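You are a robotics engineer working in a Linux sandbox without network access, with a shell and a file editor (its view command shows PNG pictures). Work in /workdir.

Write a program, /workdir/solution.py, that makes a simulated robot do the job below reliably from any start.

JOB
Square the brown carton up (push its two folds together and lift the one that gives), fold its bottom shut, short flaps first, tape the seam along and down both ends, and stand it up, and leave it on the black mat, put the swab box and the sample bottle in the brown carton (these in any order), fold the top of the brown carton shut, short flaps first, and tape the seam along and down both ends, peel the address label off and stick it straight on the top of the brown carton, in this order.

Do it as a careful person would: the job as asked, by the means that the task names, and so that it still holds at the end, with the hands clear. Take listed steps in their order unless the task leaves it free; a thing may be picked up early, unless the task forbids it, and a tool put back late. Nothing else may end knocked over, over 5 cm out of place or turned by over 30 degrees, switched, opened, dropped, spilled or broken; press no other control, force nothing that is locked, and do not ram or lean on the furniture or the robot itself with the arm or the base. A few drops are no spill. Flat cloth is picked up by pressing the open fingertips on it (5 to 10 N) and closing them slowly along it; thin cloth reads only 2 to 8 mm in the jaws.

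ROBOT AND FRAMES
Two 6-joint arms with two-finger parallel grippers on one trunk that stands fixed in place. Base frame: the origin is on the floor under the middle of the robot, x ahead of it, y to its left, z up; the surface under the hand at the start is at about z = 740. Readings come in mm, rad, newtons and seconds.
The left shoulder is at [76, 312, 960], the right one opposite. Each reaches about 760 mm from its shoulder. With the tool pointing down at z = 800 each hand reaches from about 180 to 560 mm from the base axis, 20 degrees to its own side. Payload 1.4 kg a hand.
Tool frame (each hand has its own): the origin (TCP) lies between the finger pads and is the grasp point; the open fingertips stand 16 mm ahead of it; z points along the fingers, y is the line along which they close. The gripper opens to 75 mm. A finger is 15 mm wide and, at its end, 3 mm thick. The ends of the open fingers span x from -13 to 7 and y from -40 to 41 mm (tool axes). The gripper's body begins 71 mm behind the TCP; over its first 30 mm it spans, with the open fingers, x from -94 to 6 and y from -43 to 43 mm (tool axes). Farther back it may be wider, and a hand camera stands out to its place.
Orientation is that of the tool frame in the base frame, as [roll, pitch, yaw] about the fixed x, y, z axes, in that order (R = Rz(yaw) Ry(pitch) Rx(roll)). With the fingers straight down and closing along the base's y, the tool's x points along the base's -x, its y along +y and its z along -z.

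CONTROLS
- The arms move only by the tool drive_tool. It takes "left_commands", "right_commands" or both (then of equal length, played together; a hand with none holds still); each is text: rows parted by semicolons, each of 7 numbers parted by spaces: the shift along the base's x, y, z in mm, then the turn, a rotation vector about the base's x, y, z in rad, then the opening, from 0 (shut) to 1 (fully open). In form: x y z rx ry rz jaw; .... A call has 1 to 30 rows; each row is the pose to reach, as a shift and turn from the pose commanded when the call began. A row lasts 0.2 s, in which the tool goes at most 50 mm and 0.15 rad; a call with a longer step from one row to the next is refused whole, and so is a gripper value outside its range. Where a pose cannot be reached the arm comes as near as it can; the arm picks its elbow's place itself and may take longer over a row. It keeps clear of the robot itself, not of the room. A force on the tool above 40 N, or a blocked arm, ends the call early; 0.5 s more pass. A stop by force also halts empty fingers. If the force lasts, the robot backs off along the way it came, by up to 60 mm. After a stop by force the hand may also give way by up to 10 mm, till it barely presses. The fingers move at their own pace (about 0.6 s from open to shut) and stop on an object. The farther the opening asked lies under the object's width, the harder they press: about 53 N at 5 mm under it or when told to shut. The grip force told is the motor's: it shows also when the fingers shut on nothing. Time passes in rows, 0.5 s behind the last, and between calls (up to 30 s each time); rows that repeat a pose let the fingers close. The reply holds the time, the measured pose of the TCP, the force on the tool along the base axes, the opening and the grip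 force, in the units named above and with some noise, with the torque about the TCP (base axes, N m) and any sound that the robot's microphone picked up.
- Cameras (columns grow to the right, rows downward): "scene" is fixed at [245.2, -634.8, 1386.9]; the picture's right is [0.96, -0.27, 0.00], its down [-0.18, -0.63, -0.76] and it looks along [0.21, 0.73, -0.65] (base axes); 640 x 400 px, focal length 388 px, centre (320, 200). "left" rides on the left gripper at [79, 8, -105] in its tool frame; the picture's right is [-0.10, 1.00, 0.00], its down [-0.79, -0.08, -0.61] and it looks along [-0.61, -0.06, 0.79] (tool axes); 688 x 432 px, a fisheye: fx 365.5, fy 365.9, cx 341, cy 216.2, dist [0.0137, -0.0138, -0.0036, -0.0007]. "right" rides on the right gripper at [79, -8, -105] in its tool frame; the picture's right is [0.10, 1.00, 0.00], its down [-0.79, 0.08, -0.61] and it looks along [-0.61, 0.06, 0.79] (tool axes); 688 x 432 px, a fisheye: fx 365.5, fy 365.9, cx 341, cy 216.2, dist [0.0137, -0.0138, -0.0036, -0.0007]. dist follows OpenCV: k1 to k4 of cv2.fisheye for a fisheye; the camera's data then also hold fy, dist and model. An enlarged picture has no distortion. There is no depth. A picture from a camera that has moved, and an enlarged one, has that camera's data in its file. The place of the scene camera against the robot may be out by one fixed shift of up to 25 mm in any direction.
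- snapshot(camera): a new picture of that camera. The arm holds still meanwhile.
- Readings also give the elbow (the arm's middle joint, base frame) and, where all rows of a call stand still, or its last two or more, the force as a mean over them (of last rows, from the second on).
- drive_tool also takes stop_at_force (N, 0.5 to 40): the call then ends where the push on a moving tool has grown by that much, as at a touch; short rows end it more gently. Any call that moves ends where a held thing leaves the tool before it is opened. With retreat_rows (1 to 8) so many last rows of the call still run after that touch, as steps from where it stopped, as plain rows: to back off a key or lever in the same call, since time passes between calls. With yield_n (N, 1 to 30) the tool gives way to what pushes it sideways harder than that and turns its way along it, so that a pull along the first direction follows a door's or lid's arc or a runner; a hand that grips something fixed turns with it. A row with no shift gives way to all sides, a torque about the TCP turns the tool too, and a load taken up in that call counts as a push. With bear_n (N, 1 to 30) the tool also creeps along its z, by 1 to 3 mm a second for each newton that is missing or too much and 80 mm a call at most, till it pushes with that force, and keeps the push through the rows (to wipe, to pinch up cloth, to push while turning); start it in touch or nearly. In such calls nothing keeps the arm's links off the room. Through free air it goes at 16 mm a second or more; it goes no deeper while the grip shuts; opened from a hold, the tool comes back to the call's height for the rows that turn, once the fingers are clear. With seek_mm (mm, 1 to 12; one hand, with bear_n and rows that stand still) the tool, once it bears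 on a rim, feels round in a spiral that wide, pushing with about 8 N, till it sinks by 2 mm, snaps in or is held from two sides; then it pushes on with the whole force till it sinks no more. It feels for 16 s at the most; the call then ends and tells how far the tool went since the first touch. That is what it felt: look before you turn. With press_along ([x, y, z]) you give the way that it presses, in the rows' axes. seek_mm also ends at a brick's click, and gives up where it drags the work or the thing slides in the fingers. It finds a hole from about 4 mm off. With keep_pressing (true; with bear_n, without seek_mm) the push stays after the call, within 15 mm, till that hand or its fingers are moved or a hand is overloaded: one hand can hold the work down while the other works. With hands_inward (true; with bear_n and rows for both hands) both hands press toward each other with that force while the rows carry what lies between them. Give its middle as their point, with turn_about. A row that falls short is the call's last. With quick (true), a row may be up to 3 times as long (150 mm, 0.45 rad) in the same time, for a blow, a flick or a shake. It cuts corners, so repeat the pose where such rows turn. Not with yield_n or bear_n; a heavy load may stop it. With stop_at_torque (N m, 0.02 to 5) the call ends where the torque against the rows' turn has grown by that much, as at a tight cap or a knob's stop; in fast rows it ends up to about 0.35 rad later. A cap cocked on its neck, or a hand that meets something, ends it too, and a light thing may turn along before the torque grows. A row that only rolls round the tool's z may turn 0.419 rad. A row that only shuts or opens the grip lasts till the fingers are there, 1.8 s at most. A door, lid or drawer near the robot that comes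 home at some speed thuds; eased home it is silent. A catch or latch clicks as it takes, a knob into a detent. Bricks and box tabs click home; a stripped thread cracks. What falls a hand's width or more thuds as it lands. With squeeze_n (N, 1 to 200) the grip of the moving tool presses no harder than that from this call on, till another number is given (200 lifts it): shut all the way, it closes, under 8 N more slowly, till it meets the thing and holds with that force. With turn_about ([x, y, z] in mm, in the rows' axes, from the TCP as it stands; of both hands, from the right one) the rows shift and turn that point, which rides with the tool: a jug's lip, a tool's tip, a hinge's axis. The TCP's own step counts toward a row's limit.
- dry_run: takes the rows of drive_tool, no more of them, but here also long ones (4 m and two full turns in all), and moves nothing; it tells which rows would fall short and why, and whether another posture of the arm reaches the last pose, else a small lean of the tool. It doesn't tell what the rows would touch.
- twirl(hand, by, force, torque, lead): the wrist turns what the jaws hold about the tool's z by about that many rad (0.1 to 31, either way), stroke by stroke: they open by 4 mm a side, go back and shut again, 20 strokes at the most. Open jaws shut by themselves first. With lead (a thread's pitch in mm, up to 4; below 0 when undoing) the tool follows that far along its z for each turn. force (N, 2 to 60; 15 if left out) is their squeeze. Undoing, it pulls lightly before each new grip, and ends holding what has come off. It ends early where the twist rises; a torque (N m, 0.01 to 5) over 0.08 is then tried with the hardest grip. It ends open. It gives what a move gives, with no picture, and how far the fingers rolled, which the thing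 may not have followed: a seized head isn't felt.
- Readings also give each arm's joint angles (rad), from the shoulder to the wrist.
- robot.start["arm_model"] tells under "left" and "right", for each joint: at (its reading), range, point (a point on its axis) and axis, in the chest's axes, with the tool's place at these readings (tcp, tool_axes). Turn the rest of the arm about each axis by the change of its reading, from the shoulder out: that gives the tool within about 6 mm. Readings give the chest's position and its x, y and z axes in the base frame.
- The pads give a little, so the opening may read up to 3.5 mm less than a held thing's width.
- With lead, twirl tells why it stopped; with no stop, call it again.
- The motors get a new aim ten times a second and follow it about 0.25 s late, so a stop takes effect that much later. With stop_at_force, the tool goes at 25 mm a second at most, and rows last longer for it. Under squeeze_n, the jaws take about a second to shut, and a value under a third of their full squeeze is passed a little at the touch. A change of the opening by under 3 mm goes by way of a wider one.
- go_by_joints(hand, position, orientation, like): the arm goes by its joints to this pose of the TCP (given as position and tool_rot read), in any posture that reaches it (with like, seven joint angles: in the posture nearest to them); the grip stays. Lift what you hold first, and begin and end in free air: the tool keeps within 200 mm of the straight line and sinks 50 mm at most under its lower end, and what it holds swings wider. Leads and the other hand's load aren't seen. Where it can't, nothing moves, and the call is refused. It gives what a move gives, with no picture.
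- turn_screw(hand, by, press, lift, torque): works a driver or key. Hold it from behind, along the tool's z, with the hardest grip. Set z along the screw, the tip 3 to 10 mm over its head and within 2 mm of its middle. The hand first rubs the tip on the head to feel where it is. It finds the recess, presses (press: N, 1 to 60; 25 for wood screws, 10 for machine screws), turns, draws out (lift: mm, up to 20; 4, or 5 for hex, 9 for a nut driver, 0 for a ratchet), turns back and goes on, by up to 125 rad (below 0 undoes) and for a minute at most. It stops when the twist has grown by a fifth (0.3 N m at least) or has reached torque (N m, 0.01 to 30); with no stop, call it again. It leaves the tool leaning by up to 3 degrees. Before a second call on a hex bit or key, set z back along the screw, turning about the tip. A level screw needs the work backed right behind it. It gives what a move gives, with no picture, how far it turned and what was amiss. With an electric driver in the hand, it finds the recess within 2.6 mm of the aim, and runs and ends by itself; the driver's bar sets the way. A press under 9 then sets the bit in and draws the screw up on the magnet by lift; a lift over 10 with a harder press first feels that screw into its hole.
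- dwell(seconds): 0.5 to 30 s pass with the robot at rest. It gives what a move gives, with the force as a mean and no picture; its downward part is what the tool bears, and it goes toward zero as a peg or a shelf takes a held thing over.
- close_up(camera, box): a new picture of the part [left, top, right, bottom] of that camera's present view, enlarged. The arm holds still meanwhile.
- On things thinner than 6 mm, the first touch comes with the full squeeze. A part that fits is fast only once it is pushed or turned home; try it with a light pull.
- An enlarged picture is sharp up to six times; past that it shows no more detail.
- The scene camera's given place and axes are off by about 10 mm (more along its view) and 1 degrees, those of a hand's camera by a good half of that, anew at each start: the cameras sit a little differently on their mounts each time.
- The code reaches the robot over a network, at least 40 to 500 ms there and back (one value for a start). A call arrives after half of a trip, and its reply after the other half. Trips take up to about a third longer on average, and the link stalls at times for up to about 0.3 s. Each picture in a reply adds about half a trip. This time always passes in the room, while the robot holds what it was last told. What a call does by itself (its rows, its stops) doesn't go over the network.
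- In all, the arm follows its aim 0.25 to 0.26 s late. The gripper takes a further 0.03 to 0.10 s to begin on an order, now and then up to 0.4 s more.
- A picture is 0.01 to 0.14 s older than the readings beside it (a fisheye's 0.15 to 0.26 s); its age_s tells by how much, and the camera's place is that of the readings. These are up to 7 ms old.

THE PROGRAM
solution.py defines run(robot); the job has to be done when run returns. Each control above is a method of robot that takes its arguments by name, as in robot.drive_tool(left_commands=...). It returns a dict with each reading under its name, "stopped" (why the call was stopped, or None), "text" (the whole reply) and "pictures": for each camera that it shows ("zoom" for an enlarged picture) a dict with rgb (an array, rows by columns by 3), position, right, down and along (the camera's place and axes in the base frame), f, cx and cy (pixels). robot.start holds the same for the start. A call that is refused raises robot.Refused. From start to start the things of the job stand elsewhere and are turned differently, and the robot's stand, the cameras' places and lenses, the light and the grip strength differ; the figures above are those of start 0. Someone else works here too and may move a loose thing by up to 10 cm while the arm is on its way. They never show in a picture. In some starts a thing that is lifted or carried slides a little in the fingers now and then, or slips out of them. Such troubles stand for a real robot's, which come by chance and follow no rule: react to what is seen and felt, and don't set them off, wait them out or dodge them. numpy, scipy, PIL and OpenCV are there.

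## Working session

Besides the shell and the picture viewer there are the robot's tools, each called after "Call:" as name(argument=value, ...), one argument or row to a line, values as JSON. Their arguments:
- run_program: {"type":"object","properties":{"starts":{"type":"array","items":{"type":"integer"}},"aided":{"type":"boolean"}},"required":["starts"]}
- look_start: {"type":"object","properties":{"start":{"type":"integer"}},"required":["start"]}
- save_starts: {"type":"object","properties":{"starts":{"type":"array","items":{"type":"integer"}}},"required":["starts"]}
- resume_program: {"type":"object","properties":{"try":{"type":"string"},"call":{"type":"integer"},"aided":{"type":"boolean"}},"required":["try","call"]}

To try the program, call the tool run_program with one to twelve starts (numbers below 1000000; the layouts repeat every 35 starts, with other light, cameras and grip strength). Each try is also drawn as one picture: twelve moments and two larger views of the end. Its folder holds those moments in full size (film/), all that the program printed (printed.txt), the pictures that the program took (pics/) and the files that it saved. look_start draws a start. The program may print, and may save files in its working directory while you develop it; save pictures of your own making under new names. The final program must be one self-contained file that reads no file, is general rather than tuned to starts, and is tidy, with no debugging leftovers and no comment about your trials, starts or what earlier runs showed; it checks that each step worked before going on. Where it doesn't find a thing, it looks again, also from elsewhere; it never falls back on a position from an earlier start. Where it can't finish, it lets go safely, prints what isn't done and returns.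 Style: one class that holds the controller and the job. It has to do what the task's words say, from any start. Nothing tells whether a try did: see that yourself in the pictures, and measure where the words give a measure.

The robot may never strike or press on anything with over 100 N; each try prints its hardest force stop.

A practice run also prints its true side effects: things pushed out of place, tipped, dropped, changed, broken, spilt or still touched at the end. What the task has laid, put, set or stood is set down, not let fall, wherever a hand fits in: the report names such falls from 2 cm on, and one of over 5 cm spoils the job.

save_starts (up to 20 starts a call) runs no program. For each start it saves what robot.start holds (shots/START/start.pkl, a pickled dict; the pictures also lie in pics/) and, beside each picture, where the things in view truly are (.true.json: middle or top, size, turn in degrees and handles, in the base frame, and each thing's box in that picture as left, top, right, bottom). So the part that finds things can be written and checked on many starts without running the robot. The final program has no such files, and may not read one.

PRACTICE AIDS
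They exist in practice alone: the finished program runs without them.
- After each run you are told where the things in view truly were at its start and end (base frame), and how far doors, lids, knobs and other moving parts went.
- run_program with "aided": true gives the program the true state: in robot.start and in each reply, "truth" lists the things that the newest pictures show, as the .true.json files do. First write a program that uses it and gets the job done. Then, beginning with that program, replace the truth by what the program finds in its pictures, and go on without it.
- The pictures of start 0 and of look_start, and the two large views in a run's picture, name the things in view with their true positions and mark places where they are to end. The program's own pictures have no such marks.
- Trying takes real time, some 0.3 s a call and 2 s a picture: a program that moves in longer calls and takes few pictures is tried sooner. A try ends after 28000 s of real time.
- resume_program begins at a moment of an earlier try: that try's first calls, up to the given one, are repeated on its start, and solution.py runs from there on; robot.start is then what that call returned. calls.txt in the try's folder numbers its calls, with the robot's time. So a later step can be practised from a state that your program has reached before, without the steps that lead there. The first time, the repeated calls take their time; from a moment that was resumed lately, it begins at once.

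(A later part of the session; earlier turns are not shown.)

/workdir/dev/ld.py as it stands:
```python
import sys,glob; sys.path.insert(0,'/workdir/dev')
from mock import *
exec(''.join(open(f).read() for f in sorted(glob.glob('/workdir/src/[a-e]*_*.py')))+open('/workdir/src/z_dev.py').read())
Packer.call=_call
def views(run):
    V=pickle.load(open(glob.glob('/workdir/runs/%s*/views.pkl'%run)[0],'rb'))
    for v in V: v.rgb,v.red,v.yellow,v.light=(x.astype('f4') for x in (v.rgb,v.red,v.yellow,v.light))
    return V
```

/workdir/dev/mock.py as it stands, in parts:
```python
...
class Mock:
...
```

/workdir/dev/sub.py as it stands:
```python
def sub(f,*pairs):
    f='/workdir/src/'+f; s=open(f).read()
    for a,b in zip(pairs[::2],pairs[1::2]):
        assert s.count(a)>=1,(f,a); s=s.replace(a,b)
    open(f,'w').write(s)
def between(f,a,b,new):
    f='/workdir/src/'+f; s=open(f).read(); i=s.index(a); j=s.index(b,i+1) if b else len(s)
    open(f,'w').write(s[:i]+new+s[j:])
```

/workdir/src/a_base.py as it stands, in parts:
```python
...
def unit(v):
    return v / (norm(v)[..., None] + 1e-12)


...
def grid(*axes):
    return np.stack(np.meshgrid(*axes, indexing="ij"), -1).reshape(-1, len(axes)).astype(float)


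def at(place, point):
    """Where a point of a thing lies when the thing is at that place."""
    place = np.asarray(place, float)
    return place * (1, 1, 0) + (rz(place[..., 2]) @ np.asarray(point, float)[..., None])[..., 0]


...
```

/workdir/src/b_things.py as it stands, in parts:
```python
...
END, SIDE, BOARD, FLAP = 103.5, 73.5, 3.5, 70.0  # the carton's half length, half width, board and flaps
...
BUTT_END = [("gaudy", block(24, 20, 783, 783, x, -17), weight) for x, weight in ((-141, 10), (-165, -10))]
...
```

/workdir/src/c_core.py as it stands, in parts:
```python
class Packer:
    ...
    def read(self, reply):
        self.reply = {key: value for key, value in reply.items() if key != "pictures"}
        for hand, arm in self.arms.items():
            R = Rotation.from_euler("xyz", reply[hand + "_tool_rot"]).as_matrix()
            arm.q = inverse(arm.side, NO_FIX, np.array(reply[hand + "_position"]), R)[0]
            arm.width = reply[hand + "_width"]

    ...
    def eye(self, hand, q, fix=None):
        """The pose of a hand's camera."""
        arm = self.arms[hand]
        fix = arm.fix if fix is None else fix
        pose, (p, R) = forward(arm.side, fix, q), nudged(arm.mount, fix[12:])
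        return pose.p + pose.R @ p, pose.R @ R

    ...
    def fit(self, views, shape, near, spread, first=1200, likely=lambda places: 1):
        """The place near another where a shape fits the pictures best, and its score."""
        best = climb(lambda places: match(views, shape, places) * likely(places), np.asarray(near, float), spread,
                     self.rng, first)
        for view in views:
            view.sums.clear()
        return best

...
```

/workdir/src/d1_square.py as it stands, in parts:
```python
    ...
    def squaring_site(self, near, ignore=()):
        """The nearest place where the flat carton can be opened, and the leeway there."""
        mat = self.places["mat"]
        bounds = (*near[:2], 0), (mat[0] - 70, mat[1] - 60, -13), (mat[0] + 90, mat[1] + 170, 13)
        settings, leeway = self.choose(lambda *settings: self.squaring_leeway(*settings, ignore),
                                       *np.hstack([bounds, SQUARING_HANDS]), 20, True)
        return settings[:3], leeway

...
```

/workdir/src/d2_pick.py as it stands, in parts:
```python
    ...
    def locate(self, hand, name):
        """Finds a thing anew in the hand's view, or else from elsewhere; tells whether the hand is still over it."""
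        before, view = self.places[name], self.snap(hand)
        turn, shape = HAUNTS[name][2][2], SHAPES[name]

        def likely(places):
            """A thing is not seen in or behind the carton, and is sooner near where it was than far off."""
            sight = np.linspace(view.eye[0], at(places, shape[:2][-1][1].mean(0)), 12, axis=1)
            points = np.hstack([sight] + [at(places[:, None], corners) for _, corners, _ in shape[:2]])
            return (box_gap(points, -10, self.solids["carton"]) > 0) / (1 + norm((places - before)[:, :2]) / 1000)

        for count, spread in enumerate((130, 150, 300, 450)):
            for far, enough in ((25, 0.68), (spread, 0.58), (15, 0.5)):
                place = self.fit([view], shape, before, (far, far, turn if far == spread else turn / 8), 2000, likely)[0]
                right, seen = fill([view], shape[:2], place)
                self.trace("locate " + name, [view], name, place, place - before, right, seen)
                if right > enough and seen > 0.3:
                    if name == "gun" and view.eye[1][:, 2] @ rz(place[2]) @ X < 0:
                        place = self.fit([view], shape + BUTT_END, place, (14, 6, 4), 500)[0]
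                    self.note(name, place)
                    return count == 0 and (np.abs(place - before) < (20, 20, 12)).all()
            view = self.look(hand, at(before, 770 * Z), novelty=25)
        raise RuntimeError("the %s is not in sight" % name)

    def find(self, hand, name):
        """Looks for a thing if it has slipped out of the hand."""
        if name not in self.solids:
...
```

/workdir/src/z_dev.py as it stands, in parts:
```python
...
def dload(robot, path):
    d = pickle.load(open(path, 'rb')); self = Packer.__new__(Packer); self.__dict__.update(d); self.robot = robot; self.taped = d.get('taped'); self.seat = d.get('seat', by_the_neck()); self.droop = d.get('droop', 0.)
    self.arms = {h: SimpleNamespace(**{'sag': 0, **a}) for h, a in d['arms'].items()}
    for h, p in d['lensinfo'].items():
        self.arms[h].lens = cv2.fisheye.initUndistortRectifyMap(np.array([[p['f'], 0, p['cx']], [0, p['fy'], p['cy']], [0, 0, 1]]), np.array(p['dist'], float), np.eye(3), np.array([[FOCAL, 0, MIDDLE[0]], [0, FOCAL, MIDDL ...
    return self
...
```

```bash
cd /workdir; cat > /tmp/e.py <<'E'
exec(open('/workdir/dev/sub.py').read())
sub('d2_pick.py','''                        place = self.fit([view], shape + BUTT_END, place, (14, 6, 4), 500)[0]
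''','''                        place = self.fit([view], shape + BUTT_END, place, (14, 6, 4), 500)[0]
                    sight = unit(at(place, shape[0][1].mean(0)) - view.eye[0])
                    if name != "gun" and sight[2] > -0.37:  # a level sight tells little of a small thing's distance
                        farther = (place - before)[:2] @ sight[:2]
                        if abs(farther) > 40:
                            break
                        place = place - farther * sight * (1, 1, 0)
''')
E
python3 /tmp/e.py; grep -n -B12 -A3 TROUBLE runs/106_start138/log.txt | cut -c1-200; head -120 runs/106_start127/log.txt | cut -c1-170 | grep -v locate; cat src/d1_square.py; ./res 106_start130 1
```

```text
216-397 roll 92 860 130 (-7 -6 2.6) heard: rip l(235 382 1015) F(1 0 1) r(465 106 1034) F(-1 -1 6) C=[520 -66 794] y-87 t90 G(449 61 1003) y-85 t91 BB=90 BT=90 FB=90 FT=90 LB=89 LT=90 LW=87 RB~89 RT=9
217-398 roll 94 866 135 (-1.6 19 -5)  l(235 381 1015) F(0 0 1) r(462 112 1029) F(-3 -6 -4) C=[520 -66 794] y-87 t90 G(444 65 1003) y-87 t90 BB=90 BT=90 FB=90 FT=90 LB=89 LT=90 LW=87 RB~89 RT=91
218-399 roll 126 866 140 (-4 5 -2.6)  l(235 381 1015) F(0 0 1) r(462 172 1017) F(-1 -5 -4) C=[520 -66 794] y-87 t90 G(444 123 993) y-87 t90 BB=90 BT=90 FB=90 FT=90 LB=89 LT=90 LW=87 RB~89 RT=91
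219-400 roll 126 838 160 (-0.6 1.3 0.6)  l(235 382 1015) F(0 0 0) r(456 218 935) F(-2 -8 -3) C=[520 -66 794] y-87 t90 G(439 165 928) y-87 t90 BB=90 BT=90 FB=90 FT=90 LB=89 LT=90 LW=87 RB~89 RT=91
220-400 plan hold 160 (-0.1 0.4 -40 35 0.1) 36 (160 24)
221-403 hold (6 -5 7) l(444 -69 841) F(-2 2 22) r(456 218 934) F(-1 1 -5) C=[520 -66 794] y-87 t90 G(438 165 927) y-87 t90 BB=90 BT=90 FB=90 FT=90 LB=89 LT=90 LW=87 RB~89 RT=91
222-404 roll 116 835 160 (1.8 2.0 4) heard: rip l(444 -70 841) F(-2 1 22) r(456 208 929) F(-1 9 -5) C=[520 -67 794] y-87 t90 G(435 159 922) y-86 t90 BB=90 BT=90 FB=90 FT=90 LB=89 LT=90 LW=87 RB~89 RT=
223-405 roll 116 820 160 (-1.2 1.7 0.5)  l(444 -70 841) F(-2 1 21) r(458 208 918) F(-2 1 -2) C=[520 -67 794] y-87 t90 G(438 158 912) y-86 t90 BB=90 BT=90 FB=90 FT=90 LB=89 LT=90 LW=87 RB~89 RT=91
224-406 roll 116 803 160 (-0.7 1.5 0.5) heard: rip l(444 -70 841) F(-2 1 22) r(457 207 903) F(-1 5 -3) C=[520 -67 794] y-87 t90 G(437 157 897) y-86 t90 BB=90 BT=90 FB=90 FT=90 LB=89 LT=90 LW=87 RB~89 
225-407 roll 130 803 160 (-1.6 1.3 -5)  l(444 -70 841) F(-2 1 23) r(457 223 905) F(-1 -6 -2) C=[520 -67 794] y-87 t90 G(440 169 898) y-87 t90 BB=90 BT=90 FB=90 FT=90 LB=89 LT=90 LW=87 RB~89 RT=91
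226-   [410] heard: snap
227-   [422] right hand out of reach, approached as far as the arm can: row 1 (row 1: the arm can't take that pose from this posture; short by 0.0 mm and 0.052 rad) (25 -15 104 78 0.1 0.4) (-21 45 93 
228:TROUBLE drive<_ddrive<drive RuntimeError('a move was cut short: out of reach')
229-424 put gun (498 -362 50) l(235 383 1018) F(0 0 0) r(462 -413 813) F(3 -2 -1) C=[520 -67 794] y-87 t90 BB=90 BT=90 FB=90 FT=90 LB~89 LT~90 LW~87 RB=89 RT=91
230-428 see (449 -72 2.0) 0 (400) (0.9 1.0) C=[520 -67 794] y-87 t90 BB=90 BT=90 FB~90 FT=90 LB=89 LT=90 LW=87 RB=89 RT=91
231-428 plan tape (202 44 42)
DONE 0 survey the table call 34 time 63.3
mat(13 -8 -1.4) flat(0.2 -1.5 0.5) apex (-18 16 -0.8 15) None gun(1.7 0.5 0.2) box(1.5 2.3 -0.2) bottle(0.2 2.9 0.0) label(2.7 1.9 0.7)
34 plan box False (0.0 0.0 0.0 12) 14
34 plan bottle False (9 10 0.0 0.0) 27
DONE 1 make room call 34 time 63.3
38 lying_tube (395 59 -1.2) 0.0 C=[394  62 744] y-90 t0 
38 site (383 162 4) 11 (395 59 -1.2) -3
38 drag (393 -11 -1.2) (388 17 -0.0) 10 11
47 lying_tube (388 88 1.8) 0.0 C~[387  90 744] y-88 t0 
47 site (373 162 1.4) 12 (388 88 1.8) -10
47 drag (390 19 1.8) (385 18 2.4) 9 12
56 lying_tube (384 90 1.2) 2.4 C~[388  89 744] y-88 t0 
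56 site (375 161 4) 10 (384 90 1.2) -9
56 drag (386 20 1.2) (380 18 1.5) 12 12
65 lying_tube (382 87 1.6) 2.5 C~[388  89 744] y-88 t0 
65 site (373 161 0.2) 13 (382 87 1.6) -8
65 drag (384 17 1.6) (367 17 -2.4) 13 15
74 lying_tube (371 87 -2.9) 0.0 C=[369  87 744] y-92 t0 
74 site (389 161 6) 10 (371 87 -2.9) -8
74 drag (367 17 -2.9) (368 17 1.9) 11 11
83 lying_tube (364 89 2.6) 0.0 C=[363  88 744] y-88 t0 
83 site (370 161 -0.5) 13 (364 89 2.6) 5
83 drag (367 19 2.6) (381 18 2.3) 12 13
92 lying_tube (373 87 -0.9) 0.0 C=[370  88 744] y-88 t0 
92 site (390 154 6) 10 (373 87 -0.9) -8
92 drag (372 17 -0.9) (400 19 2.6) 11 11
101 lying_tube (388 91 3) 2.7 C=[387  89 744] y-85 t0 
101 site (377 162 1.8) 13 (388 91 3) -8
101 drag (391 21 3) (366 18 -0.5) 9 12
110 lying_tube (371 88 -0.6) 2.1 C=[371  85 744] y-89 t0 
110 site (373 162 0.5) 13 (371 88 -0.6) -8
110 drag (370 18 -0.6) (376 18 0.8) 10 14
119 lying_tube (375 87 -1.3) 1.7 C~[371  85 744] y-89 t0 
119 site (379 162 2.3) 12 (375 87 -1.3) -9
119 drag (374 17 -1.3) (392 18 1.8) 8 14
129 lying_tube (381 84 1.1) 0.0 C=[380  86 744] y-87 t0 
129 site (385 162 5) 11 (381 84 1.1) -9
129 drag (382 14 1.1) (400 19 2.4) 8 13
139 lying_tube (392 91 3) 0.0 C~[391  89 744] y-87 t0 
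139 site (372 162 0.1) 14 (392 91 3) -11
139 drag (396 22 3) (370 18 -0.7) 11 11
148 lying_tube (379 88 -2.7) 1.6 C~[391  89 744] y-87 t0 
TROUBLE align_flat<square RuntimeError('the flat carton does not come to a place where it can be opened')
157 lying_tube (376 87 -1.9) 1.9 C~[391  89 744] y-87 t0 
157 site (386 162 5) 11 (376 87 -1.9) -8
157 drag (373 17 -1.9) (393 18 3) 11 12
166 lying_tube (385 82 2.8) 0.0 C=[383  86 744] y-87 t0 
166 site (371 162 -0.2) 14 (385 82 2.8) -9
166 drag (388 12 2.8) (362 17 1.7) 10 15
175 lying_tube (361 94 3) 0.0 C~[361  93 744] y-87 t0 
175 site (370 161 -0.7) 14 (361 94 3) 0.2
175 drag (364 24 3) (365 15 -4) 9 12
184 lying_tube (366 82 -2.7) 1.3 C=[365  85 744] y-91 t0 
184 site (370 161 -0.5) 14 (366 82 -2.7) -8
184 drag (363 12 -2.7) (364 18 -1.0) 11 14
193 lying_tube (365 90 -0.6) 0.0 C~[363  89 744] y-90 t0 
193 site (372 162 0.3) 13 (365 90 -0.6) -2.5
193 drag (364 20 -0.6) (364 18 -0.6) 12 14
202 lying_tube (363 84 -1.3) 2.4 C=[363  88 744] y-90 t0 
202 site (373 30 -3) 11 (363 84 -1.3) -2.0
202 drag (362 14 -1.3) (370 -39 -2.2) 9 12
211 lying_tube (369 40 -0.7) 1.6 C~[369  38 744] y-90 t0 
211 site (369 162 0.2) 13 (369 40 -0.7) 12
216 floor -40 15 (25 28) (0.0 2.0) (7442 7471) l(326 162 743) F(0 5 12) r(321 -223 741) F(-2 -2 8) C~[369  38 744] y-90 t0 
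217 near 12 l(326 161 743) F(-2 6 13) r(325 -217 745) F(-1 0 -1) C~[369  38 744] y-90 t0 
218 near 12 l(333 158 746) F(-1 1 0) r(328 -217 747) F(0 0 -1) C~[369  38 744] y-90 t0 
219 near 7 l(333 152 746) F(-1 1 1) r(326 -212 748) F(2 -1 0) C~[369  38 744] y-90 t0 
220 near 2 l(331 146 746) F(0 1 0) r(325 -207 747) F(0 0 0) C~[369  38 744] y-90 t0 
221 near -3 l(330 141 746) F(0 0 0) r(326 -201 748) F(1 0 1) C~[369  38 744] y-90 t0 
222 touch 336 l(330 138 747) F(-1 12 -1) r(327 -199 750) F(0 -11 -1) C~[369  38 744] y-90 t0 
223 lift l(330 130 789) F(0 24 2) r(328 -197 752) F(0 -23 -1) C~[369  38 744] y-90 t0 LW=14
224 rock 320 -0.8 l(332 138 748) F(-1 10 -1) r(328 -172 828) F(2 -10 4) C~[369  38 744] y-90 t0 LW=37
225 arc 50 1.2 l(332 140 747) F(-1 7 -2) r(328 -147 855) F(-1 -6 4) C~[369  38 744] y-90 t0 LW=51
226 arc 70 -0.4 l(332 141 747) F(2 4 -2) r(330 -102 879) F(-2 -6 6) C~[369  38 744] y-90 t0 LW=73
227 arc 90 1.3 l(333 140 747) F(0 5 -2) r(330 -57 886) F(-2 -5 6) C~[369  38 744] y-90 t0 LW=93
228 arc 110 36 l(336 150 744) F(-1 19 0) r(329 -40 879) F(-1 -15 28) C~[369  38 744] y-90 t0 LB=3 LW=99
233 lying_tube (372 39 -0.7) 45 C=[372  38 744] y-91 t0 LW=45
239 arc 70 -2.1 l(350 141 746) F(2 6 -2) r(346 -101 879) F(-2 -6 12) C=[372  38 744] y-91 t0 LW=74
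240 arc 90 -2.5 l(351 139 747) F(1 5 0) r(348 -55 885) F(-1 -5 9) C=[373  35 746] y-91 t1 LW=94
241 arc 110 34 l(353 148 745) F(-1 19 1) r(347 -41 879) F(0 -13 28) C=[374  34 745] y-92 t1 LW=100
243 over l(345 137 797) F(3 11 -9) r(335 -27 869) F(-1 -14 29) C=[358   2 775] y-97 t19 LW=135
244 off l(350 155 744) F(1 0 0) r(343 -81 885) F(-1 2 6) C=[364   3 744] y-97 t0 LW=97
248 lying_tube (365 4 -8) 89 C=[364   4 744] y-97 t0 LW=91
DONE 2 square the carton up call 248 time 591.9
248 plan site (460 -74 6 165) 24
248 plan site (460 -75 6 165) 23
249 plan gun grip 0 (0.0 0.0) 45
256 grip gun 22 45 l(247 329 983) F(0 0 -1) r(348 -337 752) F(-1 0 2) C=[364   4 744] y-97 t0 LW=91
257 plan ((514 -333 83) 20) ((357 -255 -44) 22)
269 put gun (514 -333 83) l(247 329 983) F(1 0 0) r(513 -410 819) F(4 0 -1) C=[364   4 744] y-97 t0 LW=91
DONE 3 lay the tape gun ready call 269 time 630.0
273 lying_tube (366 7 -8) 91 C=[364   4 744] y-97 t0 LW=91
273 plan (460 -74 6) (15 10) 18
277 carry 5 l(347 122 790) F(0 7 0) r(320 -84 796) F(-1 -7 -1) C=[366  12 744] y-98 t0 LW=91
278 carry 8 l(424 26 916) F(0 5 0) r(451 -179 915) F(-2 -4 -1) C=[382 -85 882] y-83 t96 LW=91
279 carry -3 l(426 26 903) F(-1 6 2) r(452 -179 902) F(1 -5 2) C=[387 -84 865] y-83 t90 LW=92
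280 carry None l(424 56 944) F(0 0 -2) r(455 -208 944) F(3 0 0) C=[386 -83 863] y-83 t90 LW=91
284 standing_tube (458 -74 5) 90 C=[386 -83 863] y-83 t90 LW=91
DONE 4 stand the carton on end call 284 time 672.6
288 see (457 -77 5) 0 (635 548 510 501 462 434) (0.9 0.9) C=[386 -83 863] y-83 t90 LW=91
288 plan 14 (12)
292 fold 0 (0.5 1.8) (2.0 2.0) l(421 25 969) F(-2 1 -1) r(440 -182 968) F(3 -1 1) C=[386 -83 863] y-83 t90 LW=91
293 fold 29 (26 26) (1.9 1.7) l(423 1.0 963) F(-1 5 3) r(438 -159 964) F(3 -5 4) C=[386 -83 863] y-83 t90 LB=24 LW=91 RB=22
294 fold 54 (52 52) (2.3 2.1) l(426 -19 948) F(-4 5 2) r(436 -139 949) F(3 -2 4) C=[386 -83 863] y-83 t90 LB=51 LW=91 RB=48
295 fold 80 (77 76) (2.5 2.5) l(428 -29 927) F(-2 2 2) r(435 -128 929) F(1 -1 5) C=[386 -83 863] y-83 t90 LB=77 LW=91 RB=72
296 fold 104 (104 101) (2.8 3) l(428 -29 903) F(-1 2 3) r(435 -127 905) F(-1 0 5) C=[386 -83 863] y-83 t90 LB=104 LW=91 RB=98
297 fold 129 (130 129) (2.9 3) l(428 -19 881) F(-1 0 2) r(437 -138 882) F(1 2 3) C=[386 -83 863] y-83 t90 LB=129 LW=91 RB=126
298 fold 154 (155 155) (2.7 3) l(426 -2.7 866) F(0 -1 2) r(439 -156 867) F(-1 1 2) C=[386 -83 863] y-83 t90 LB=153 LW=91 RB=152
300 off l(425 -1.1 996) F(-2 3 -2) r(439 -159 997) F(-2 -1 -2) C=[384 -81 863] y-83 t90 LB=91 LW=89 RB=91
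DONE 5 fold the short bottom flaps call 300 time 711.8
304 see (457 -77 5) 1 (749 821 763 748 691 703) (0.9 0.8) C=[384 -81 863] y-83 t90 LB=91 LW=89 RB=91
304 plan right (0.0 28 40 -8) 16
304 plan left (0.0 47 35 0.0) 13
308 fold 0 (-1.1 0.7) (2.0 2.0) l(380 -83 970) F(-2 -2 1) r(531 -71 969) F(2 -1 1) C=[380 -80 863] y-84 t90 BB=6 FB=5 LB=91 LW=89 RB=91
309 fold 13 (7 8) (2.2 1.9) l(388 -83 966) F(-6 1 0) r(529 -72 970) F(6 1 1) C=[384 -77 863] y-86 t89 BB=11 FB=10 LB=91 LW=89 RB=91
310 fold 21 (15 13) (3 2.6) l(395 -83 964) F(-8 2 2) r(526 -74 968) F(7 0 0) C=[387 -76 863] y-88 t90 BB=15 FB=13 LB=91 LW=89 RB=91
311 fold 27 (21 22) (4 4) l(401 -82 963) F(-6 -2 4) r(520 -76 965) F(9 0 0) C=[389 -76 863] y-89 t90 BB=22 FB=17 LB=91 LW=89 RB=91
312 fold 35 (30 31) (5 5) l(408 -82 960) F(-7 0 4) r(514 -77 962) F(7 0 0) C=[389 -76 863] y-89 t90 BB=27 FB=25 LB=91 LW=89 RB=91
    # ------------------------------------------------------------------------- squaring

    def clear_of_things(self, place, points, ignore=()):
        """The gap between points of the carton at these places and the other things."""
        return box_gap(at(place[..., None, :], points), 0, self.obstacles(["carton", *ignore]))

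    def views_of(self, place, height, inwards=((-180, 180),) * 2):
        """A picture of the carton from each hand."""
        return [self.look(hand, at(place, height * Z), distance=(350, 450), steep=(30, 62), inward=inward)
                for hand, inward in zip(SIDES, inwards)]

    def see_tube(self, near, *shapes):
        """Finds the untaped carton; gives its place, the angle by which it is open, and which shape it has."""
        views = self.views_of(near, 790 if not shapes else 840)
        fits = {shape: climb(lambda x: match(views, [("brown", shape(x[:, 3:].clip(0, 135)), 1)], x[:, :3]),
                             np.r_[near, 65], (100, 100, 30, 68), self.rng, 3000, 13)
                for shape in shapes or [lying_tube]}
        shape = max(fits, key=lambda shape: fits[shape][1])
        place, angle = fits[shape][0][:3], fits[shape][0][3].clip(0, 135)
        self.note("carton", place, shape(angle))
        self.trace(shape.__name__, views, [("brown", shape(angle), 1)], place, angle)
        return place, angle, shape

    def squaring_leeway(self, x, y, yaw, along, pitch, left_lean, right_lean, ignore=()):
        place = vec(x, y, yaw)

        def tip(side, y, z, lean):
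            return on(place, vec(along, y, z), leaning(side, pitch, lean), 0)

        ways = {"left": [tip(1, END + 16, z, left_lean) for z in (745, 800)],
                "right": [tip(-1, -258, z, right_lean) for z in (745, 790)] + [tip(-1, -38, 866, 10)]}
        for hand, side in SIDES.items():
            ways[hand].append(pinch(place, side, vec(-38, 0, 790), 25, 20))
        walls = np.vstack([grid(np.linspace(-120, 120, 7), [y], [z]) for y, z in ((-243, 748), (END, 748), (130, 815))])
        fold = at(place, vec(along, END, 0)) - self.places["mat"]
        off_the_step = np.abs(MAT_SIZE[1] / 2 - fold[..., 1] - 12) - 4  # the left tip would catch on the mat's edge
        return np.min([self.leeway(ways, ["carton", *ignore]), self.clear_of_things(place, walls, ignore),
                       x - self.places["mat"][0] + 120, off_the_step], 0)

    def squaring_site(self, near, ignore=()):
        """The nearest place where the flat carton can be opened, and the leeway there."""
        mat = self.places["mat"]
        bounds = (*near[:2], 0), (mat[0] - 70, mat[1] - 60, -13), (mat[0] + 90, mat[1] + 170, 13)
        settings, leeway = self.choose(lambda *settings: self.squaring_leeway(*settings, ignore),
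                                       *np.hstack([bounds, SQUARING_HANDS]), 20, True)
        return settings[:3], leeway

    def squaring_hands(self, place):
        """Where along the folds the tips push, the hands' pitch and leans, and the leeway that this leaves."""
        return self.choose(lambda *hands: self.squaring_leeway(*(place + 0 * hands[0][:, None]).T, *hands),
                           *SQUARING_HANDS, 14)

    def align_flat(self, place):
        """Drags the flat carton until it can be opened where it lies; gives its place."""
        for drags in range(12):
            site, best = self.squaring_site(place)
            leeway = self.squaring_hands(place)[1]
            self.trace("site", site, best, place, leeway)
            if abs(place[2]) < 20 and leeway > min(10, best - 3) - drags / 2:
                return place
            place = self.see_tube(self.drag(place, site))[0]
        raise RuntimeError("the flat carton does not come to a place where it can be opened")

    def drag(self, place, site):
        """Slides the flat carton toward a site under both hands' fingertips; gives where it should then be."""
        start, site = (at(spot, (0, -70, 0)) + spot * Z for spot in (place, site))
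        outline = np.vstack([rim(*FLAT_SIZE, 748)[0][::5], SHAPES["flat"][0][1][:4]])
        tight = max(0, 15 - self.clear_of_things(start, outline))

        def tips(side, goal, pitch, lean, share, z=753, force=0):
            line = (start + share * (goal - start)) * (1, 1, 0) + (share - 0.5) * (goal - start) * Z
            return aim(at(line, (0, 90 * side, z)), leaning(side, pitch, lean), 0, -force * Z)

        def leeway(x, y, yaw, pitch, lean):
            goal = vec(x, y, yaw)
            ways = both(lambda side: [tips(side, goal, pitch, lean, share, z) for share in (0, 1.1) for z in (753, 790)])
            gaps = [self.clear_of_things(start + share * (goal - start), outline) + tight * (1 - share)
                    for share in (0.25, 0.5, 0.75, 1)]
            return np.minimum(self.leeway(ways, ["carton"]), np.min(gaps, 0))

        low, high = start - (120, 120, 45), start + (120, 120, 45)
        *goal, pitch, lean = self.choose(leeway, (*site.clip(low, high), 10, 12), (*low, 5, 10), (*high, 45, 45), 12)[0]
        goal = np.array(goal)
        past = 1 + 9 / max(12, norm((goal - start) * (1, 1, 1.5)))  # the soft arms trail their aim
        self.trace("drag", start, goal, pitch, lean)
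        self.bring(**both(lambda side: tips(side, goal, pitch, lean, 0, 790)))
        self.move(10, 1, **both(lambda side: [tips(side, goal, pitch, lean, 0, force=force) for force in (0, 5)]))
        self.move(10, 2, **both(lambda side: [tips(side, goal, pitch, lean, share, force=5)
                                              for share in (0.25, 0.5, 0.75, 1, past)]))
        self.move(15, **both(lambda side: tips(side, goal, pitch, lean, past, 790)))
        return at(goal, (0, 70, 0)) + goal * Z

    def square(self):
        """Opens the flat carton and bends its walls past square, so that they spring back to square."""
        place, angle, _ = self.see_tube(self.places["carton"])
        for higher in (0, -1.5, 1.5, 0, -2.5):
            if angle > 78:
                return
            if angle < 25:
                place = self.align_flat(place)
            self.open_tube(place, angle if angle > 12 else 0, higher)
            place, angle, _ = self.see_tube(place)
        if angle <= 78:
            raise RuntimeError("the carton does not stay open")

    def open_tube(self, place, angle, higher):
        """Pushes the two folds together, lifts the one that gives, then squeezes on until the walls are past square.

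        The flat carton gives only where the edges of both fingertips bear on the creases, between the two boards.
        """
        along, pitch, *leans = self.squaring_hands(place)[0]
        levels = np.array([745.0, 745.0])

        def squeeze(angle, push, tilt=0, rise=0, off=0, down=0):
            """Both folds, the carton being open by that angle and tilted up at its left."""
            slope = angle - tilt
            left = vec(along, -96 + 200 * cos(tilt) + off - rise ** 2 / 400, levels[0] + 200 * sin(tilt) + rise)
            right = vec(along, -104 - 140 * cos(slope) - off, levels[1] + 140 * sin(slope) - angle / 20)
            force = push * unit(right - left)
            return {"left": on(place, left, leaning(1, pitch, leans[0]), 0, force - down * Z),
                    "right": on(place, right, leaning(-1, pitch, max(10, leans[1] - angle / 4)), 0, -force - down * Z)}

        def arc(*angles):
            return [squeeze(angle, np.interp(angle, (30, 50, 70, 90), (13, 8.5, 6.5, 5))) for angle in angles]

        def play(*stages, hold=1):
            """Gives the distance between the fingertips."""
            self.move(8, hold, **{hand: [stage[hand] for stage in stages] for hand in SIDES})
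            return norm(self.where("left") - self.where("right"))

        def amiss(span, angle):
            """By how much the fingertips are farther apart than the folds should be."""
            return span - shut + 340 - np.hypot(200 + 140 * cos(angle), 140 * sin(angle))

        beside, shut = squeeze(angle, 0, off=12), 337
        self.bring(**{hand: shifted(target, 45 * Z) for hand, target in beside.items()})
        self.reach(**{hand: shifted(target, 10 * Z) for hand, target in beside.items()})
        if angle == 0:
            play(squeeze(0, 0, off=12, down=8), hold=2)
            tips = np.array([self.where(hand) for hand in SIDES])
            steps = (MAT_TOP - TABLE) * (np.abs(tips[:, 1] - self.places["mat"][1]) > MAT_SIZE[1] / 2 - 3)
            rises = np.array([3.8, 8 + higher]) - 5 * sin(np.array(leans)) - 6 * sin(pitch)
            levels = np.minimum(tips[:, 2] + steps, 744.5) + np.maximum(rises, 1.2)
            self.trace("floor", along, pitch, leans, steps, list(levels * 10))
            for off in (12, 12, 7, 2, -3):
                play(squeeze(0, 0, off=off))
                self.trace("near", off)
                levels += [1.2 * (norm(self.lag(hand)) > 7) for hand in SIDES]
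                for hand in SIDES:
                    self.trim(hand, touching=rz(place[2]) @ Y, gain=0.7)
            shut = play(squeeze(0, 5), squeeze(0, 12))
            self.trace("touch", shut)
            if abs(shut - 338) > 20:
                self.move(12, **{hand: shifted(target, 45 * Z) for hand, target in beside.items()})
                return
            play(squeeze(0, 12, rise=20), squeeze(0, 25, rise=28), squeeze(0, 26, rise=40), hold=3)
            self.trace("lift")
            span = play(squeeze(0, 17, rise=50), squeeze(10, 16, rise=25), squeeze(20, 15), *arc(35), hold=2)
            self.trace("rock", span, amiss(span, 35))
            if not -14 < amiss(span, 35) < 8:
                play(squeeze(20, 8), squeeze(8, 6), squeeze(0, 3), squeeze(0, 0, off=15))
                return
        else:
            play(beside, squeeze(angle, 5))
        for step in range(max(50, int(angle) // 20 * 20 + 30), 111, 20):
            span = play(*arc(step - 10, step))
            self.trace("arc", step, amiss(span, step))
            if step < 60 and amiss(span, step) < -18:
                play(squeeze(step, 0, off=20))
                return
            if amiss(span, step) > 35:
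                play(squeeze(step - 20, 1), squeeze(step - 30, 0, off=15))
                return
        play(squeeze(122, 6, 8), squeeze(134, 6, 16), hold=35)
        self.trace("over")
        play(squeeze(122, 3, 8), squeeze(110, 2), squeeze(98, 1), squeeze(86, 0), squeeze(84, 0, off=12))
        self.trace("off")

106_start130 call 24
2484 solution.py
```

```bash
cd /workdir; cat > /tmp/e.py <<'E'
exec(open('/workdir/dev/sub.py').read())
sub('d1_square.py','''        walls = np.vstack([grid(np.linspace(-120, 120, 7), [y], [z]) for y, z in ((-243, 748), (END, 748), (130, 815))])
''','''        across = np.linspace(-120, 120, 7)
        walls = np.vstack([grid(across, np.linspace(-243, END, 10), [748]), grid(across, [130], [815])])
''')
E
python3 /tmp/e.py; cat > /tmp/t2.py <<'E'
exec(open("/workdir/dev/ld.py").read())
P=dload(Mock(0),'runs/106_start127/step1.pkl')
for near in ((395,59,-1.2),(388,88,1.8),(371,87,-2.9)):
    for k in range(2): print(P.squaring_site(np.array(near,float)))
E
python3 /tmp/t2.py; ./res 106_start130 1
```

```text
(array([394.8,  37.2, -12.4]), 8.133765435330776)
(array([378.9,  30.2,  -6.6]), 7.717577443042575)
(array([367.8,  28.9,  -1.1]), 13.621116872095794)
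(array([368.8,  27.9,  -2.1]), 11.309649434126808)
(array([373.9,  31.2,  -3.3]), 12.743224143222264)
(array([375.4,  31.3,  -4.1]), 11.742386564469804)
106_start130 call 24
2485 solution.py
```

Call:
resume_program(
  try="106_start130",
  call=24,
  aided=true,
)

```text
start 130: the program ran to its end; ended at 1212 s after 528 calls; force stops 0; side effects: none; picture: runs/107_start130/film.png
truly, at the start (base frame, mm): brown carton middle [453.0, -125.0, 744.0], turned -79.0 degrees; black mat top [485.0, -150.0, 742.0], turned -90.0 degrees; swab box middle [427.0, 145.0, 760.0], turned -136.0 degrees; brown carton inside top [410.0, -133.0, 815.0], turned -79.0 degrees; sample bottle middle [659.0, -56.0, 777.0], turned -168.0 degrees; address label middle [604.0, 120.0, 815.0], turned -102.0 degrees; brown carton left bottom flap middle [367.0, -111.0, 750.0], turned to 0.0 degrees (shut 90.0, open 0.0); brown carton front bottom flap middle [369.0, -141.0, 744.0], turned to 0.0 degrees (shut 90.0, open 0.0); brown carton back bottom flap middle [396.0, -279.0, 753.0], turned to 0.0 degrees (shut 90.0, open 0.0); brown carton left wall middle [448.0, -95.0, 750.0], turned to 2.0 degrees (shut 90.0, open 0.0); brown carton right bottom flap middle [405.0, -307.0, 746.0], turned to -0.0 degrees (shut 90.0, open 0.0); brown carton back wall middle [480.0, -262.0, 753.0], turned to 178.0 degrees (shut 90.0, open 0.0); brown carton right wall middle [486.0, -292.0, 746.0], turned to 2.0 degrees (shut 90.0, open 0.0); brown carton left top flap middle [529.0, -79.0, 750.0], turned to 0.0 degrees (shut 90.0, open 0.0); brown carton front top flap middle [538.0, -108.0, 744.0], turned to 0.0 degrees (shut 90.0, open 0.0); brown carton back top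 flap middle [565.0, -245.0, 753.0], turned to 0.0 degrees (shut 90.0, open 0.0)
truly, at the end (base frame, mm): brown carton middle [516.0, -67.0, 794.0], turned -87.0 degrees; black mat top [485.0, -150.0, 742.0], turned -90.0 degrees; address label middle [443.0, -76.0, 847.0], turned -176.0 degrees; brown carton right top flap middle [446.0, -140.0, 840.0], turned to 91.2 degrees (shut 90.0, open 0.0); brown carton right wall middle [450.0, -175.0, 794.0], turned to 87.2 degrees (shut 90.0, open 0.0); brown carton back top flap middle [409.0, -78.0, 845.0], turned to 90.3 degrees (shut 90.0, open 0.0); brown carton back wall middle [373.0, -80.0, 794.0], turned to 92.8 degrees (shut 90.0, open 0.0); red tape gun middle [507.0, -439.0, 769.0], turned 9.0 degrees; brown carton front top flap middle [481.0, -68.0, 845.0], turned to 90.3 degrees (shut 90.0, open 0.0); brown carton left top flap middle [443.0, -7.0, 841.0], turned to 90.0 degrees (shut 90.0, open 0.0); brown carton left wall middle [440.0, 28.0, 794.0], turned to 87.2 degrees (shut 90.0, open 0.0); green tea towel middle [458.0, -626.0, 757.0]
truly, parts that move: brown carton left bottom flap turns from 90 (shut) to 0 (open) degrees: 0 at the start, -0.2 to 152.5 on the way, 89.7 at the end; brown carton front bottom flap turns from 90 (shut) to 0 (open) degrees: 0 at the start, 0 to 90.4 on the way, 90 at the end; brown carton back bottom flap turns from 90 (shut) to 0 (open) degrees: 0 at the start, 0 to 90.3 on the way, 90 at the end; brown carton left wall turns from 90 (shut) to 0 (open) degrees: 2 at the start, 2 to 135 on the way, 87.2 at the end; brown carton right bottom flap turns from 90 (shut) to 0 (open) degrees: -0 at the start, -0 to 151.6 on the way, 89.7 at the end; brown carton back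 wall turns from 90 (shut) to 0 (open) degrees: 178 at the start, 45 to 178 on the way, 92.8 at the end; brown carton right wall turns from 90 (shut) to 0 (open) degrees: 2 at the start, 2 to 135 on the way, 87.2 at the end; brown carton left top flap turns from 90 (shut) to 0 (open) degrees: 0 at the start, -1.5 to 136.4 on the way, 90 at the end
```

```bash
cd /workdir; G='TROUBLE|END|Not done|leant|stopped|bottle' W=200 N=19 ./logs | cut -c1-150; cat src/d4_fold.py src/d7_label.py src/e_run.py; ./build final; cat > dev/lint.py <<'E'
import ast,re
s=open('/workdir/solution.py').read(); t=ast.parse(s)
for f in ast.walk(t):
    if isinstance(f,ast.FunctionDef):
        st={n.id:n.lineno for n in ast.walk(f) if isinstance(n,ast.Name) and isinstance(n.ctx,ast.Store)}
        st.update({a.arg:f.lineno for a in f.args.args if a.arg!='self'})
        ld={n.id for n in ast.walk(f) if isinstance(n,ast.Name) and isinstance(n.ctx,ast.Load)}
        for k,l in st.items():
            if k not in ld and k!='_': print('unused',f.name,k,l)
        if len(re.findall(r'\b'+f.name+r'\b',s))<2: print('uncalled',f.name)
for n in t.body:
    if isinstance(n,ast.Assign):
        for m in ast.walk(n.targets[0]):
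            if isinstance(m,ast.Name) and len(re.findall(r'\b'+m.id+r'\b',s))<2: print('const',m.id)
for a in set(re.findall(r'self\.(\w+)',s)):
    if len(re.findall(r'self\.'+a+r'\b',s))<2 and 'def '+a not in s: print('attr',a)
for i,l in enumerate(s.split('\n'),1):
    if len(l)>120: print('long',i,len(l))
E
python3 dev/lint.py
```

```text
== 107_start130
24 plan bottle False (-30 12 0.0 0.0) -694
25 plan bottle True (-31 56 0.0 0.0) 12
27 locate bottle (676 -61 0.4) (14 -8 0.0) 0.8 1.0 C=[ 455 -122  744] y-79 t0 
29 locate bottle (680 -63 0.4) (17 -10 0.0) 0.8 1.0 C~[ 455 -122  744] y-79 t0 
32 grip bottle 37 12 l(671 -58 804) F(-4 3 0) r(232 -330 979) F(0 -1 1) C~[ 455 -122  744] y-79 t0 
46 put bottle (490 99 -12) l(463 128 849) F(1 -1 -3) r(231 -329 980) F(-1 0 0) C~[ 455 -122  744] y-79 t0 
314 plan bottle False (-11 10 0.0 0.0) 12
314 plan bottle False (-11 10 0.0 0.0) 12
316 locate bottle (493 100 -12) (2.6 0.9 0.0) 0.9 1.0 C=[487 -70 794] y-93 LW=87 
318 locate bottle (492 101 -12) (-1.0 1.1 0.0) 0.9 1.0 C=[487 -70 794] y-93 LW=87 
321 grip bottle 37 12 l(492 101 801) F(1 -1 1) r(235 -328 981) F(-1 0 0) C=[487 -70 794] y-93 LW=87 
DONE 9 put the sample bottle in call 338 time 728.2
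END calls 552 cpu 56 time 1211.5 troubles 0 MB 207
    # ------------------------------------------------------------------------- folding

    def tip_on(self, flap, angle, force=0, off=0):
        """Shut fingertips on a flap that is bent in by that angle."""
        along, normal = Z * cos(angle) - flap.out * sin(angle), Z * sin(angle) + flap.out * cos(angle)
        spot = flap.hinge + np.interp(angle, (45, 90), (54, flap.lever)) * along + (4 + off) * normal
        return on(self.places["carton"], spot, flap.axes(angle), 0, -force * normal)

    def over_flap(self, flap, angle=0):
        return shifted(self.tip_on(flap, angle, off=22), 45 * Z)

    def fold(self, goal, stride, most, lead=0, **flaps):
        """Bends a flap inward under each hand's tips, in step or the left one leading; gives the angles they came to."""
        place = self.places["carton"]

        def bent(hand):
            lever = (self.where(hand) - at(place, flaps[hand].hinge)) @ rz(place[2])
            return wrap(atan(-lever @ flaps[hand].out, lever[2]) - 86) + 90

        self.reach(within=3, **{hand: self.tip_on(flap, 0, off=18) for hand, flap in flaps.items()})
        angle, forces, history = 0, np.full(len(flaps), 2.0), []
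        for _ in range(30):
            behind = lead * sin(2 * angle) * np.array([hand == "right" for hand in flaps])
            pushes = {hand: self.tip_on(flaps[hand], angle - less, force) for hand, less, force in zip(flaps, behind, forces)}
            self.move(7, 1, **pushes)
            reached = np.array([bent(hand) for hand in flaps]) + behind
            self.trace("fold", angle, reached, forces)
            history.append(reached.min())
            stalled = len(history) > 4 and forces.max() >= most and history[-1] < history[-3] + 2
            if reached.min() > goal - 4 or stalled:
                break
            forces = np.clip(forces + 0.15 * (angle - reached), 0, most)
            angle = min(goal, reached.min() + stride)
        self.move(7, 29, **pushes)
        return reached

    def lift_off(self, height, *hands):
        """Lifts the tips straight up; a hand leans back toward its shoulder as far as its reach demands."""
        def lifted(hand):
            p = vec(*self.where(hand)[:2], height)
            R = leant(self.pose(hand, self.arms[hand].goal).R, p, SIDES[hand], np.arange(0, 31, 5))
            return aim(p, R[np.argmax(np.minimum(self.joints(hand, aim(p, R))[1], 2))])

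        self.move(12, **{hand: lifted(hand) for hand in hands})
        self.trace("off")

    def fold_short(self, top):
        """Bends the short flaps so far in that they spring back to level; the contents may stop the left one."""
        short = 90 * self.see_flaps(top)[2]
        self.slide(self.sites[top], flapped(top, (0, 0, short, short)), (25, 25, 9))
        place = self.places["carton"]

        def flap(side, pitch):
            return SimpleNamespace(
                hinge=vec(1.4 * pitch - 45, 101.5 * side, top - 4.5), out=side * Y, lever=54,
                axes=lambda angle: leaning(side, pitch, np.interp(angle, (0, 90, 135, 165), (50, 25, 15, 5))))

        def leeway(pitch):
            return self.leeway(both(lambda side: [
                on(place, vec(-35, side * y, top + z), flap(side, pitch).axes(angle), 0)
                for angle, y, z in ((0, 127, 95), (90, 48, 0), (150, 72, -50), (150, 72, 80))]), ["carton"])

        pitch = self.choose(leeway, [8], [5], [22], 12)[0][0]
        flaps = both(lambda side: flap(side, pitch))
        self.trace("plan", pitch, leeway(np.array([pitch])))
        self.bring(**{hand: self.over_flap(flaps[hand]) for hand in SIDES})
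        reached = self.fold(154, 28, 6, **flaps)
        self.lift_off(top + 80, *SIDES)
        if (reached < (125, 143)).any():
            raise RuntimeError("the short flaps do not bend in")

    def long_flap(self, hand, top, ys, lever=54, others=(0, 0), beside=None):
        """The near flap for the left hand or the far one for the right, with the hand's best pose on it.

        The other flap goes through a range of angles meanwhile; beside is where the other hand will be.
        """
        place, side = self.places["carton"], SIDES[hand]
        walls = [solid(place, block(2 * SIDE, 2 * END, TABLE, top))]
        own, other = ([solid(place, block(BOARD + FLAP * sin(angle), 2 * END, top, top + FLAP * cos(angle),
                                          way * (FLAP * sin(angle) / 2 - 71.5))) for angle in angles]
                      for way, angles in ((side, [0]), (-side, np.linspace(*others, 4))))

        def flap(y, pitch, lean, roll):
            return SimpleNamespace(hinge=vec(-71.5 * side, y, top - 1.5), out=-side * X, lever=lever,
                                   axes=lambda angle: leaning(side, pitch, lean) @ rz(roll))

        def leeway(*settings):
            over_it, upright = self.over_flap(flap(*settings)), self.tip_on(flap(*settings), 0)
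            down = self.tip_on(flap(*settings), 90)
            gaps = [self.leeway({hand: [over_it, upright]}, ["carton"], work=walls + own + other[:1]),
                    self.leeway({hand: [down, shifted(down, 85 * Z)]}, ["carton"], work=walls + other)]
            return np.min(gaps + [self.apart({hand: down, OTHER[hand]: beside}) - 8] if beside else gaps, 0)

        liked = (40, 35, 0) if hand == "left" else (15, 42, 0)
        settings, gap = self.choose(leeway, (ys[-1], *liked), (ys[0], 5, 15, -90), (ys[-1], 60, 58, 90), 16)
        self.trace("plan", hand, settings, gap)
        return flap(*settings)

    def fold_together(self, top):
        """Folds both long flaps at once, so that the pushes on the empty carton cancel; tells whether they went down.

        The near one leads, since its edge would jam under the right hand's fingers.
        """
        far = self.long_flap("right", top, [0], others=(90, 90))
        near = self.long_flap("left", top, [0], others=(90, 90), beside=self.tip_on(far, 90))
        self.bring(left=self.over_flap(near), right=self.over_flap(far))
        reached = self.fold(90, 14, 10, 11, left=near, right=far)
        self.lift_off(top + 85, *SIDES)
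        return reached.min() > 81

    def fold_braced(self, top):
        """Folds the far flap while the left hand, astride the near one, backs the wall and holds a short flap down."""
        place = self.places["carton"]

        def brace(pitch, lean):
            R = leaning(1, pitch, lean) @ rz(90)
            return [on(place, vec(22.5 * cos(pitch) - SIDE - off, 72, top - 9 - 22.5 * sin(pitch)) - far * R[..., 2],
                       R, 0.6, point=CORNER) for far, off in ((90, 4), (30, 10), (0, 8), (0, 0))]

        way = brace(*self.choose(lambda *settings: self.leeway({"left": brace(*settings)}, ["carton"]),
                                 (16, 55), (5, 50), (22, 62), 12)[0])
        far = self.long_flap("right", top, (20, 55), beside=way[-1])
        self.bring(left=way[0], right=self.over_flap(far))
        self.reach(within=3, left=way[1])
        self.move(7, 1, left=way[2:])
        self.trace("brace", self.lag("left"))
        self.fold(90, 18, 9, right=far)
        self.move(12, left=way[2::-1], right=shifted(self.tip_on(far, 90), 85 * Z))

    def fold_held(self, top, hand):
        """Folds the hand's long flap while the other hand holds the carton down by the folded one."""
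        holder = OTHER[hand]
        folded = self.long_flap(holder, top, (-25, 25), 32, (0, 70))
        held = self.tip_on(folded, 90)
        flap = self.long_flap(hand, top, folded.hinge[1:2], others=(90, 90), beside=held)
        self.bring(**{holder: self.over_flap(folded, 45), hand: self.over_flap(flap)})
        self.reach(within=3, **{holder: self.tip_on(folded, 45, off=8)})
        self.move(7, 2, **{holder: [self.tip_on(folded, 65, 3), self.tip_on(folded, 90, 8),
                                    pressing(held, -3 * folded.out - 27 * Z)]})
        self.trace("held", self.lag(holder))
        self.fold(90, 18, 9, **{hand: flap})
        self.lift_off(top + 85, *SIDES)

    def fold_long(self, top):
        """Folds the long flaps down on the short ones; let go, they spring half open."""
        jammed = False
        for _ in range(5):
            near, far, _ = self.see_flaps(top)
            if jammed or top == BOTTOM and not (near or far):
                jammed = not self.fold_together(top)
            elif near and far:
                return self.slide(self.sites[top], flapped(top, (52, 52, 90, 90)), (7, 8, 3), lambda: self.tapeable(top))
            elif near or far:
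                self.fold_held(top, "right" if near else "left")
            else:
                self.fold_braced(top)
        raise RuntimeError("the long flaps do not go down")

    # ------------------------------------------------------------------------- labelling

    def peel(self):
        """Takes the label by the end that stands off its feeder, and draws it off upward.

        The shut fingers point at the feeder's edge, so that the label bends up there and is not kinked.
        """
        def stops(pitch, heading, across):
            x, z = -10 * sin(pitch), 10 * cos(pitch) + 2
            stages = ((-80, 70, 0.4), (-45, 15, 0.4), (-38, 0, 0.4), (x - 1, 1, 0.4), (x, z, 0.15), (x, z, 0),
                      (52, 113, 0), (15, 150, 0))
            return [on(self.places["label"], at(vec(FEEDER_EDGE, across, heading), vec(x, 0, 815 + z)),
                       rz(heading) @ leaning(1, pitch, 0) @ rz(-90), jaw) for x, z, jaw in stages]

        self.park("right")
        for _ in range(4):
            settings, leeway = self.choose(lambda *settings: self.leeway({"left": stops(*settings)}, ["label"]),
                                           (58, 0, 0), (38, 0, -24), (66, 14, 0), 12)
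            self.trace("plan", settings, leeway)
            self.travel("left", stops(*settings)[0], hold=1)
            if self.locate("left", "label"):
                break
        else:
            raise RuntimeError("the label does not stay in its place")
        way = stops(*settings)
        self.move(15, left=way[1])
        self.reach(10, left=way[2])
        self.reach(6, left=way[3])
        self.trace("at label")
        self.move(2, 1, left=way[4])
        self.trace("half")
        self.drive({"left": [self.arms["left"].ordered] * 4}, {"left": [0.1, 0.05, 0.02, 0]}, 4, squeeze_n=200)
        self.trace("shut")
        self.arms["left"].cargo = grid((-20, 20), [0], (35, 65, 95), [24])
        self.move(7, left=way[6:])
        self.trace("peeled")

    def see_label(self):
        """How the label hangs in the left hand, as the right camera sees it: its offset, its free length, its turn."""
        arm, pose = self.arms["left"], self.pose("left")
        view = self.look("right", self.where("left", 125 * Z), distance=(250, 350), steep=(45, 75), inward=(55, 110))

        def corners(x):
            across, free, turn, droop = np.moveaxis(x[..., None], -2, 0)
            sheet = vec(np.array([-1, 1, 1, -1] * 2) * LABEL_SIZE[1] / 2, 0, free * np.array([0, 0, 1, 1] * 2))
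            sheet = sheet @ back(rx(droop[..., 0]) @ ry(turn[..., 0])) + across[..., None] * X
            return pose.p + (TIP + sheet) @ pose.R.T

        found = climb(lambda x: cover(view, "white", project(view.eye, corners(x))[:, None]),
                      vec(0, 100, 0, 0), (40, 15, 25, 25), self.rng)[0]
        share = fill([view], [("white", corners(found), 1)], ZERO)[0]
        self.trace("held label", [view], [("white", corners(found), 1)], ZERO, found, share)
        if share < 0.6:
            arm.cargo = arm.cargo[:0]
            raise RuntimeError("the label is not in the hand")
        return found[:3]

    def pad(self, side, y, z=0, force=0):
        """Shut fingertips over the middle line of the carton's top."""
        return on(self.places["carton"], vec(0, y, TOP + z), leaning(side, 12, 40), 0, -force * Z)

    def stick(self):
        """Lowers the label on the top, free end first; the right hand presses that, and the left one slips off."""
        place, R = self.places["carton"], rz(-90) @ leaning(1, 62, 0) @ rz(-90)
        hover = on(place, vec(0, 10, TOP + 100), R, 0)
        self.travel("left", hover)
        self.reach(left=hover)
        across, free, turn = self.see_label()

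        def tips(z, out=0, jaw=0):
            y = np.sqrt(free ** 2 - min(z, 62) ** 2 * (out == 0)) - LABEL_SIZE[0] / 2 - 2 + out
            return on(place, vec(0, y, TOP + z), R @ ry(-turn), jaw, point=TIP + across * X)

        self.travel("right", self.pad(-1, -75, 70))
        self.reach(10, left=tips(78))
        self.move(5, 2, left=[tips(z) for z in (62, 48, 34, 20, 9)])
        self.trace("label down")
        self.reach(within=3, right=self.pad(-1, -28, 22))
        self.move(6, 3, right=[self.pad(-1, -28), self.pad(-1, -28, force=10)])
        self.release("left", 0.12)
        self.move(5, left=[tips(z, out, 0.12) for z, out in ((10, 14), (12, 29), (15, 49), (35, 74))])
        self.move(8, right=[self.pad(-1, -28), self.pad(-1, -28, 45)])
        self.trace("label free")

    def smooth(self):
        """Presses the label's middle, then wipes it toward both ends at once, so that the carton is not dragged."""
        self.bring(left=self.pad(1, 70, 45), right=self.pad(-1, -28, 45))
        self.reach(within=3, right=self.pad(-1, 0, 15))
        self.move(5, right=[self.pad(-1, 0, z, force) for z, force in ((0, 0), (0, 10), (0, 10), (0, 0), (15, 0))])
        self.reach(within=3, **both(lambda side: self.pad(side, 20 * side, 15)))
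        stroke = ((20, 0, 0), (20, 0, 8), (54, 0, 8), (54, 0, 0), (60, 45, 0))
        self.move(5, 1, **both(lambda side: [self.pad(side, y * side, z, force) for y, z, force in stroke]))

    def label_on_top(self):
        """Looks at the carton; gives the label's place in the carton's frame, or None if it is not on the top."""
        self.see_carton(SHUT)
        carton, shape = self.places["carton"], [("white", block(*LABEL_SIZE[::-1], TOP, TOP), 1)]
        place = self.fit(self.views, shape, carton, (50, 60, 40))[0]
        self.trace("label", self.views, shape, place, (place - carton) @ rz(carton[2]), fill(self.views, shape, place))
        off = (place - carton) @ rz(carton[2])
        return off if fill(self.views, shape, place)[0] > 0.6 and (np.abs(off[:2]) < (45, 60)).all() else None

    def label(self):
        left = self.arms["left"]
        if not len(left.cargo) and self.label_on_top() is None:
            self.settle_on_mat()
            self.peel()
        if len(left.cargo):
            self.stick()
        self.smooth()
        off = self.label_on_top()
        if off is None or (np.abs(off) > (33, 44, 8)).any():
            raise RuntimeError("the label does not lie straight on the top")


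def run(robot):
    Packer(robot).work()
2285 solution.py
unused fill count 360
uncalled run
uncalled __init__
unused taping_site gap 1537
unused carry leeway 1561
unused true_up leeway 1605
unused long_flap gap 1724
unused tape_down gap 1934
unused stow leeway 2030
unused peel leeway 2071
long 360 121
long 475 124
long 857 122
long 1195 121
long 1304 121
long 1532 124
long 1550 126
long 1551 123
long 1552 132
long 1645 121
long 1656 126
long 1778 121
long 1791 127
long 1849 121
long 1857 123
long 1908 122
long 1952 121
long 2242 124
```

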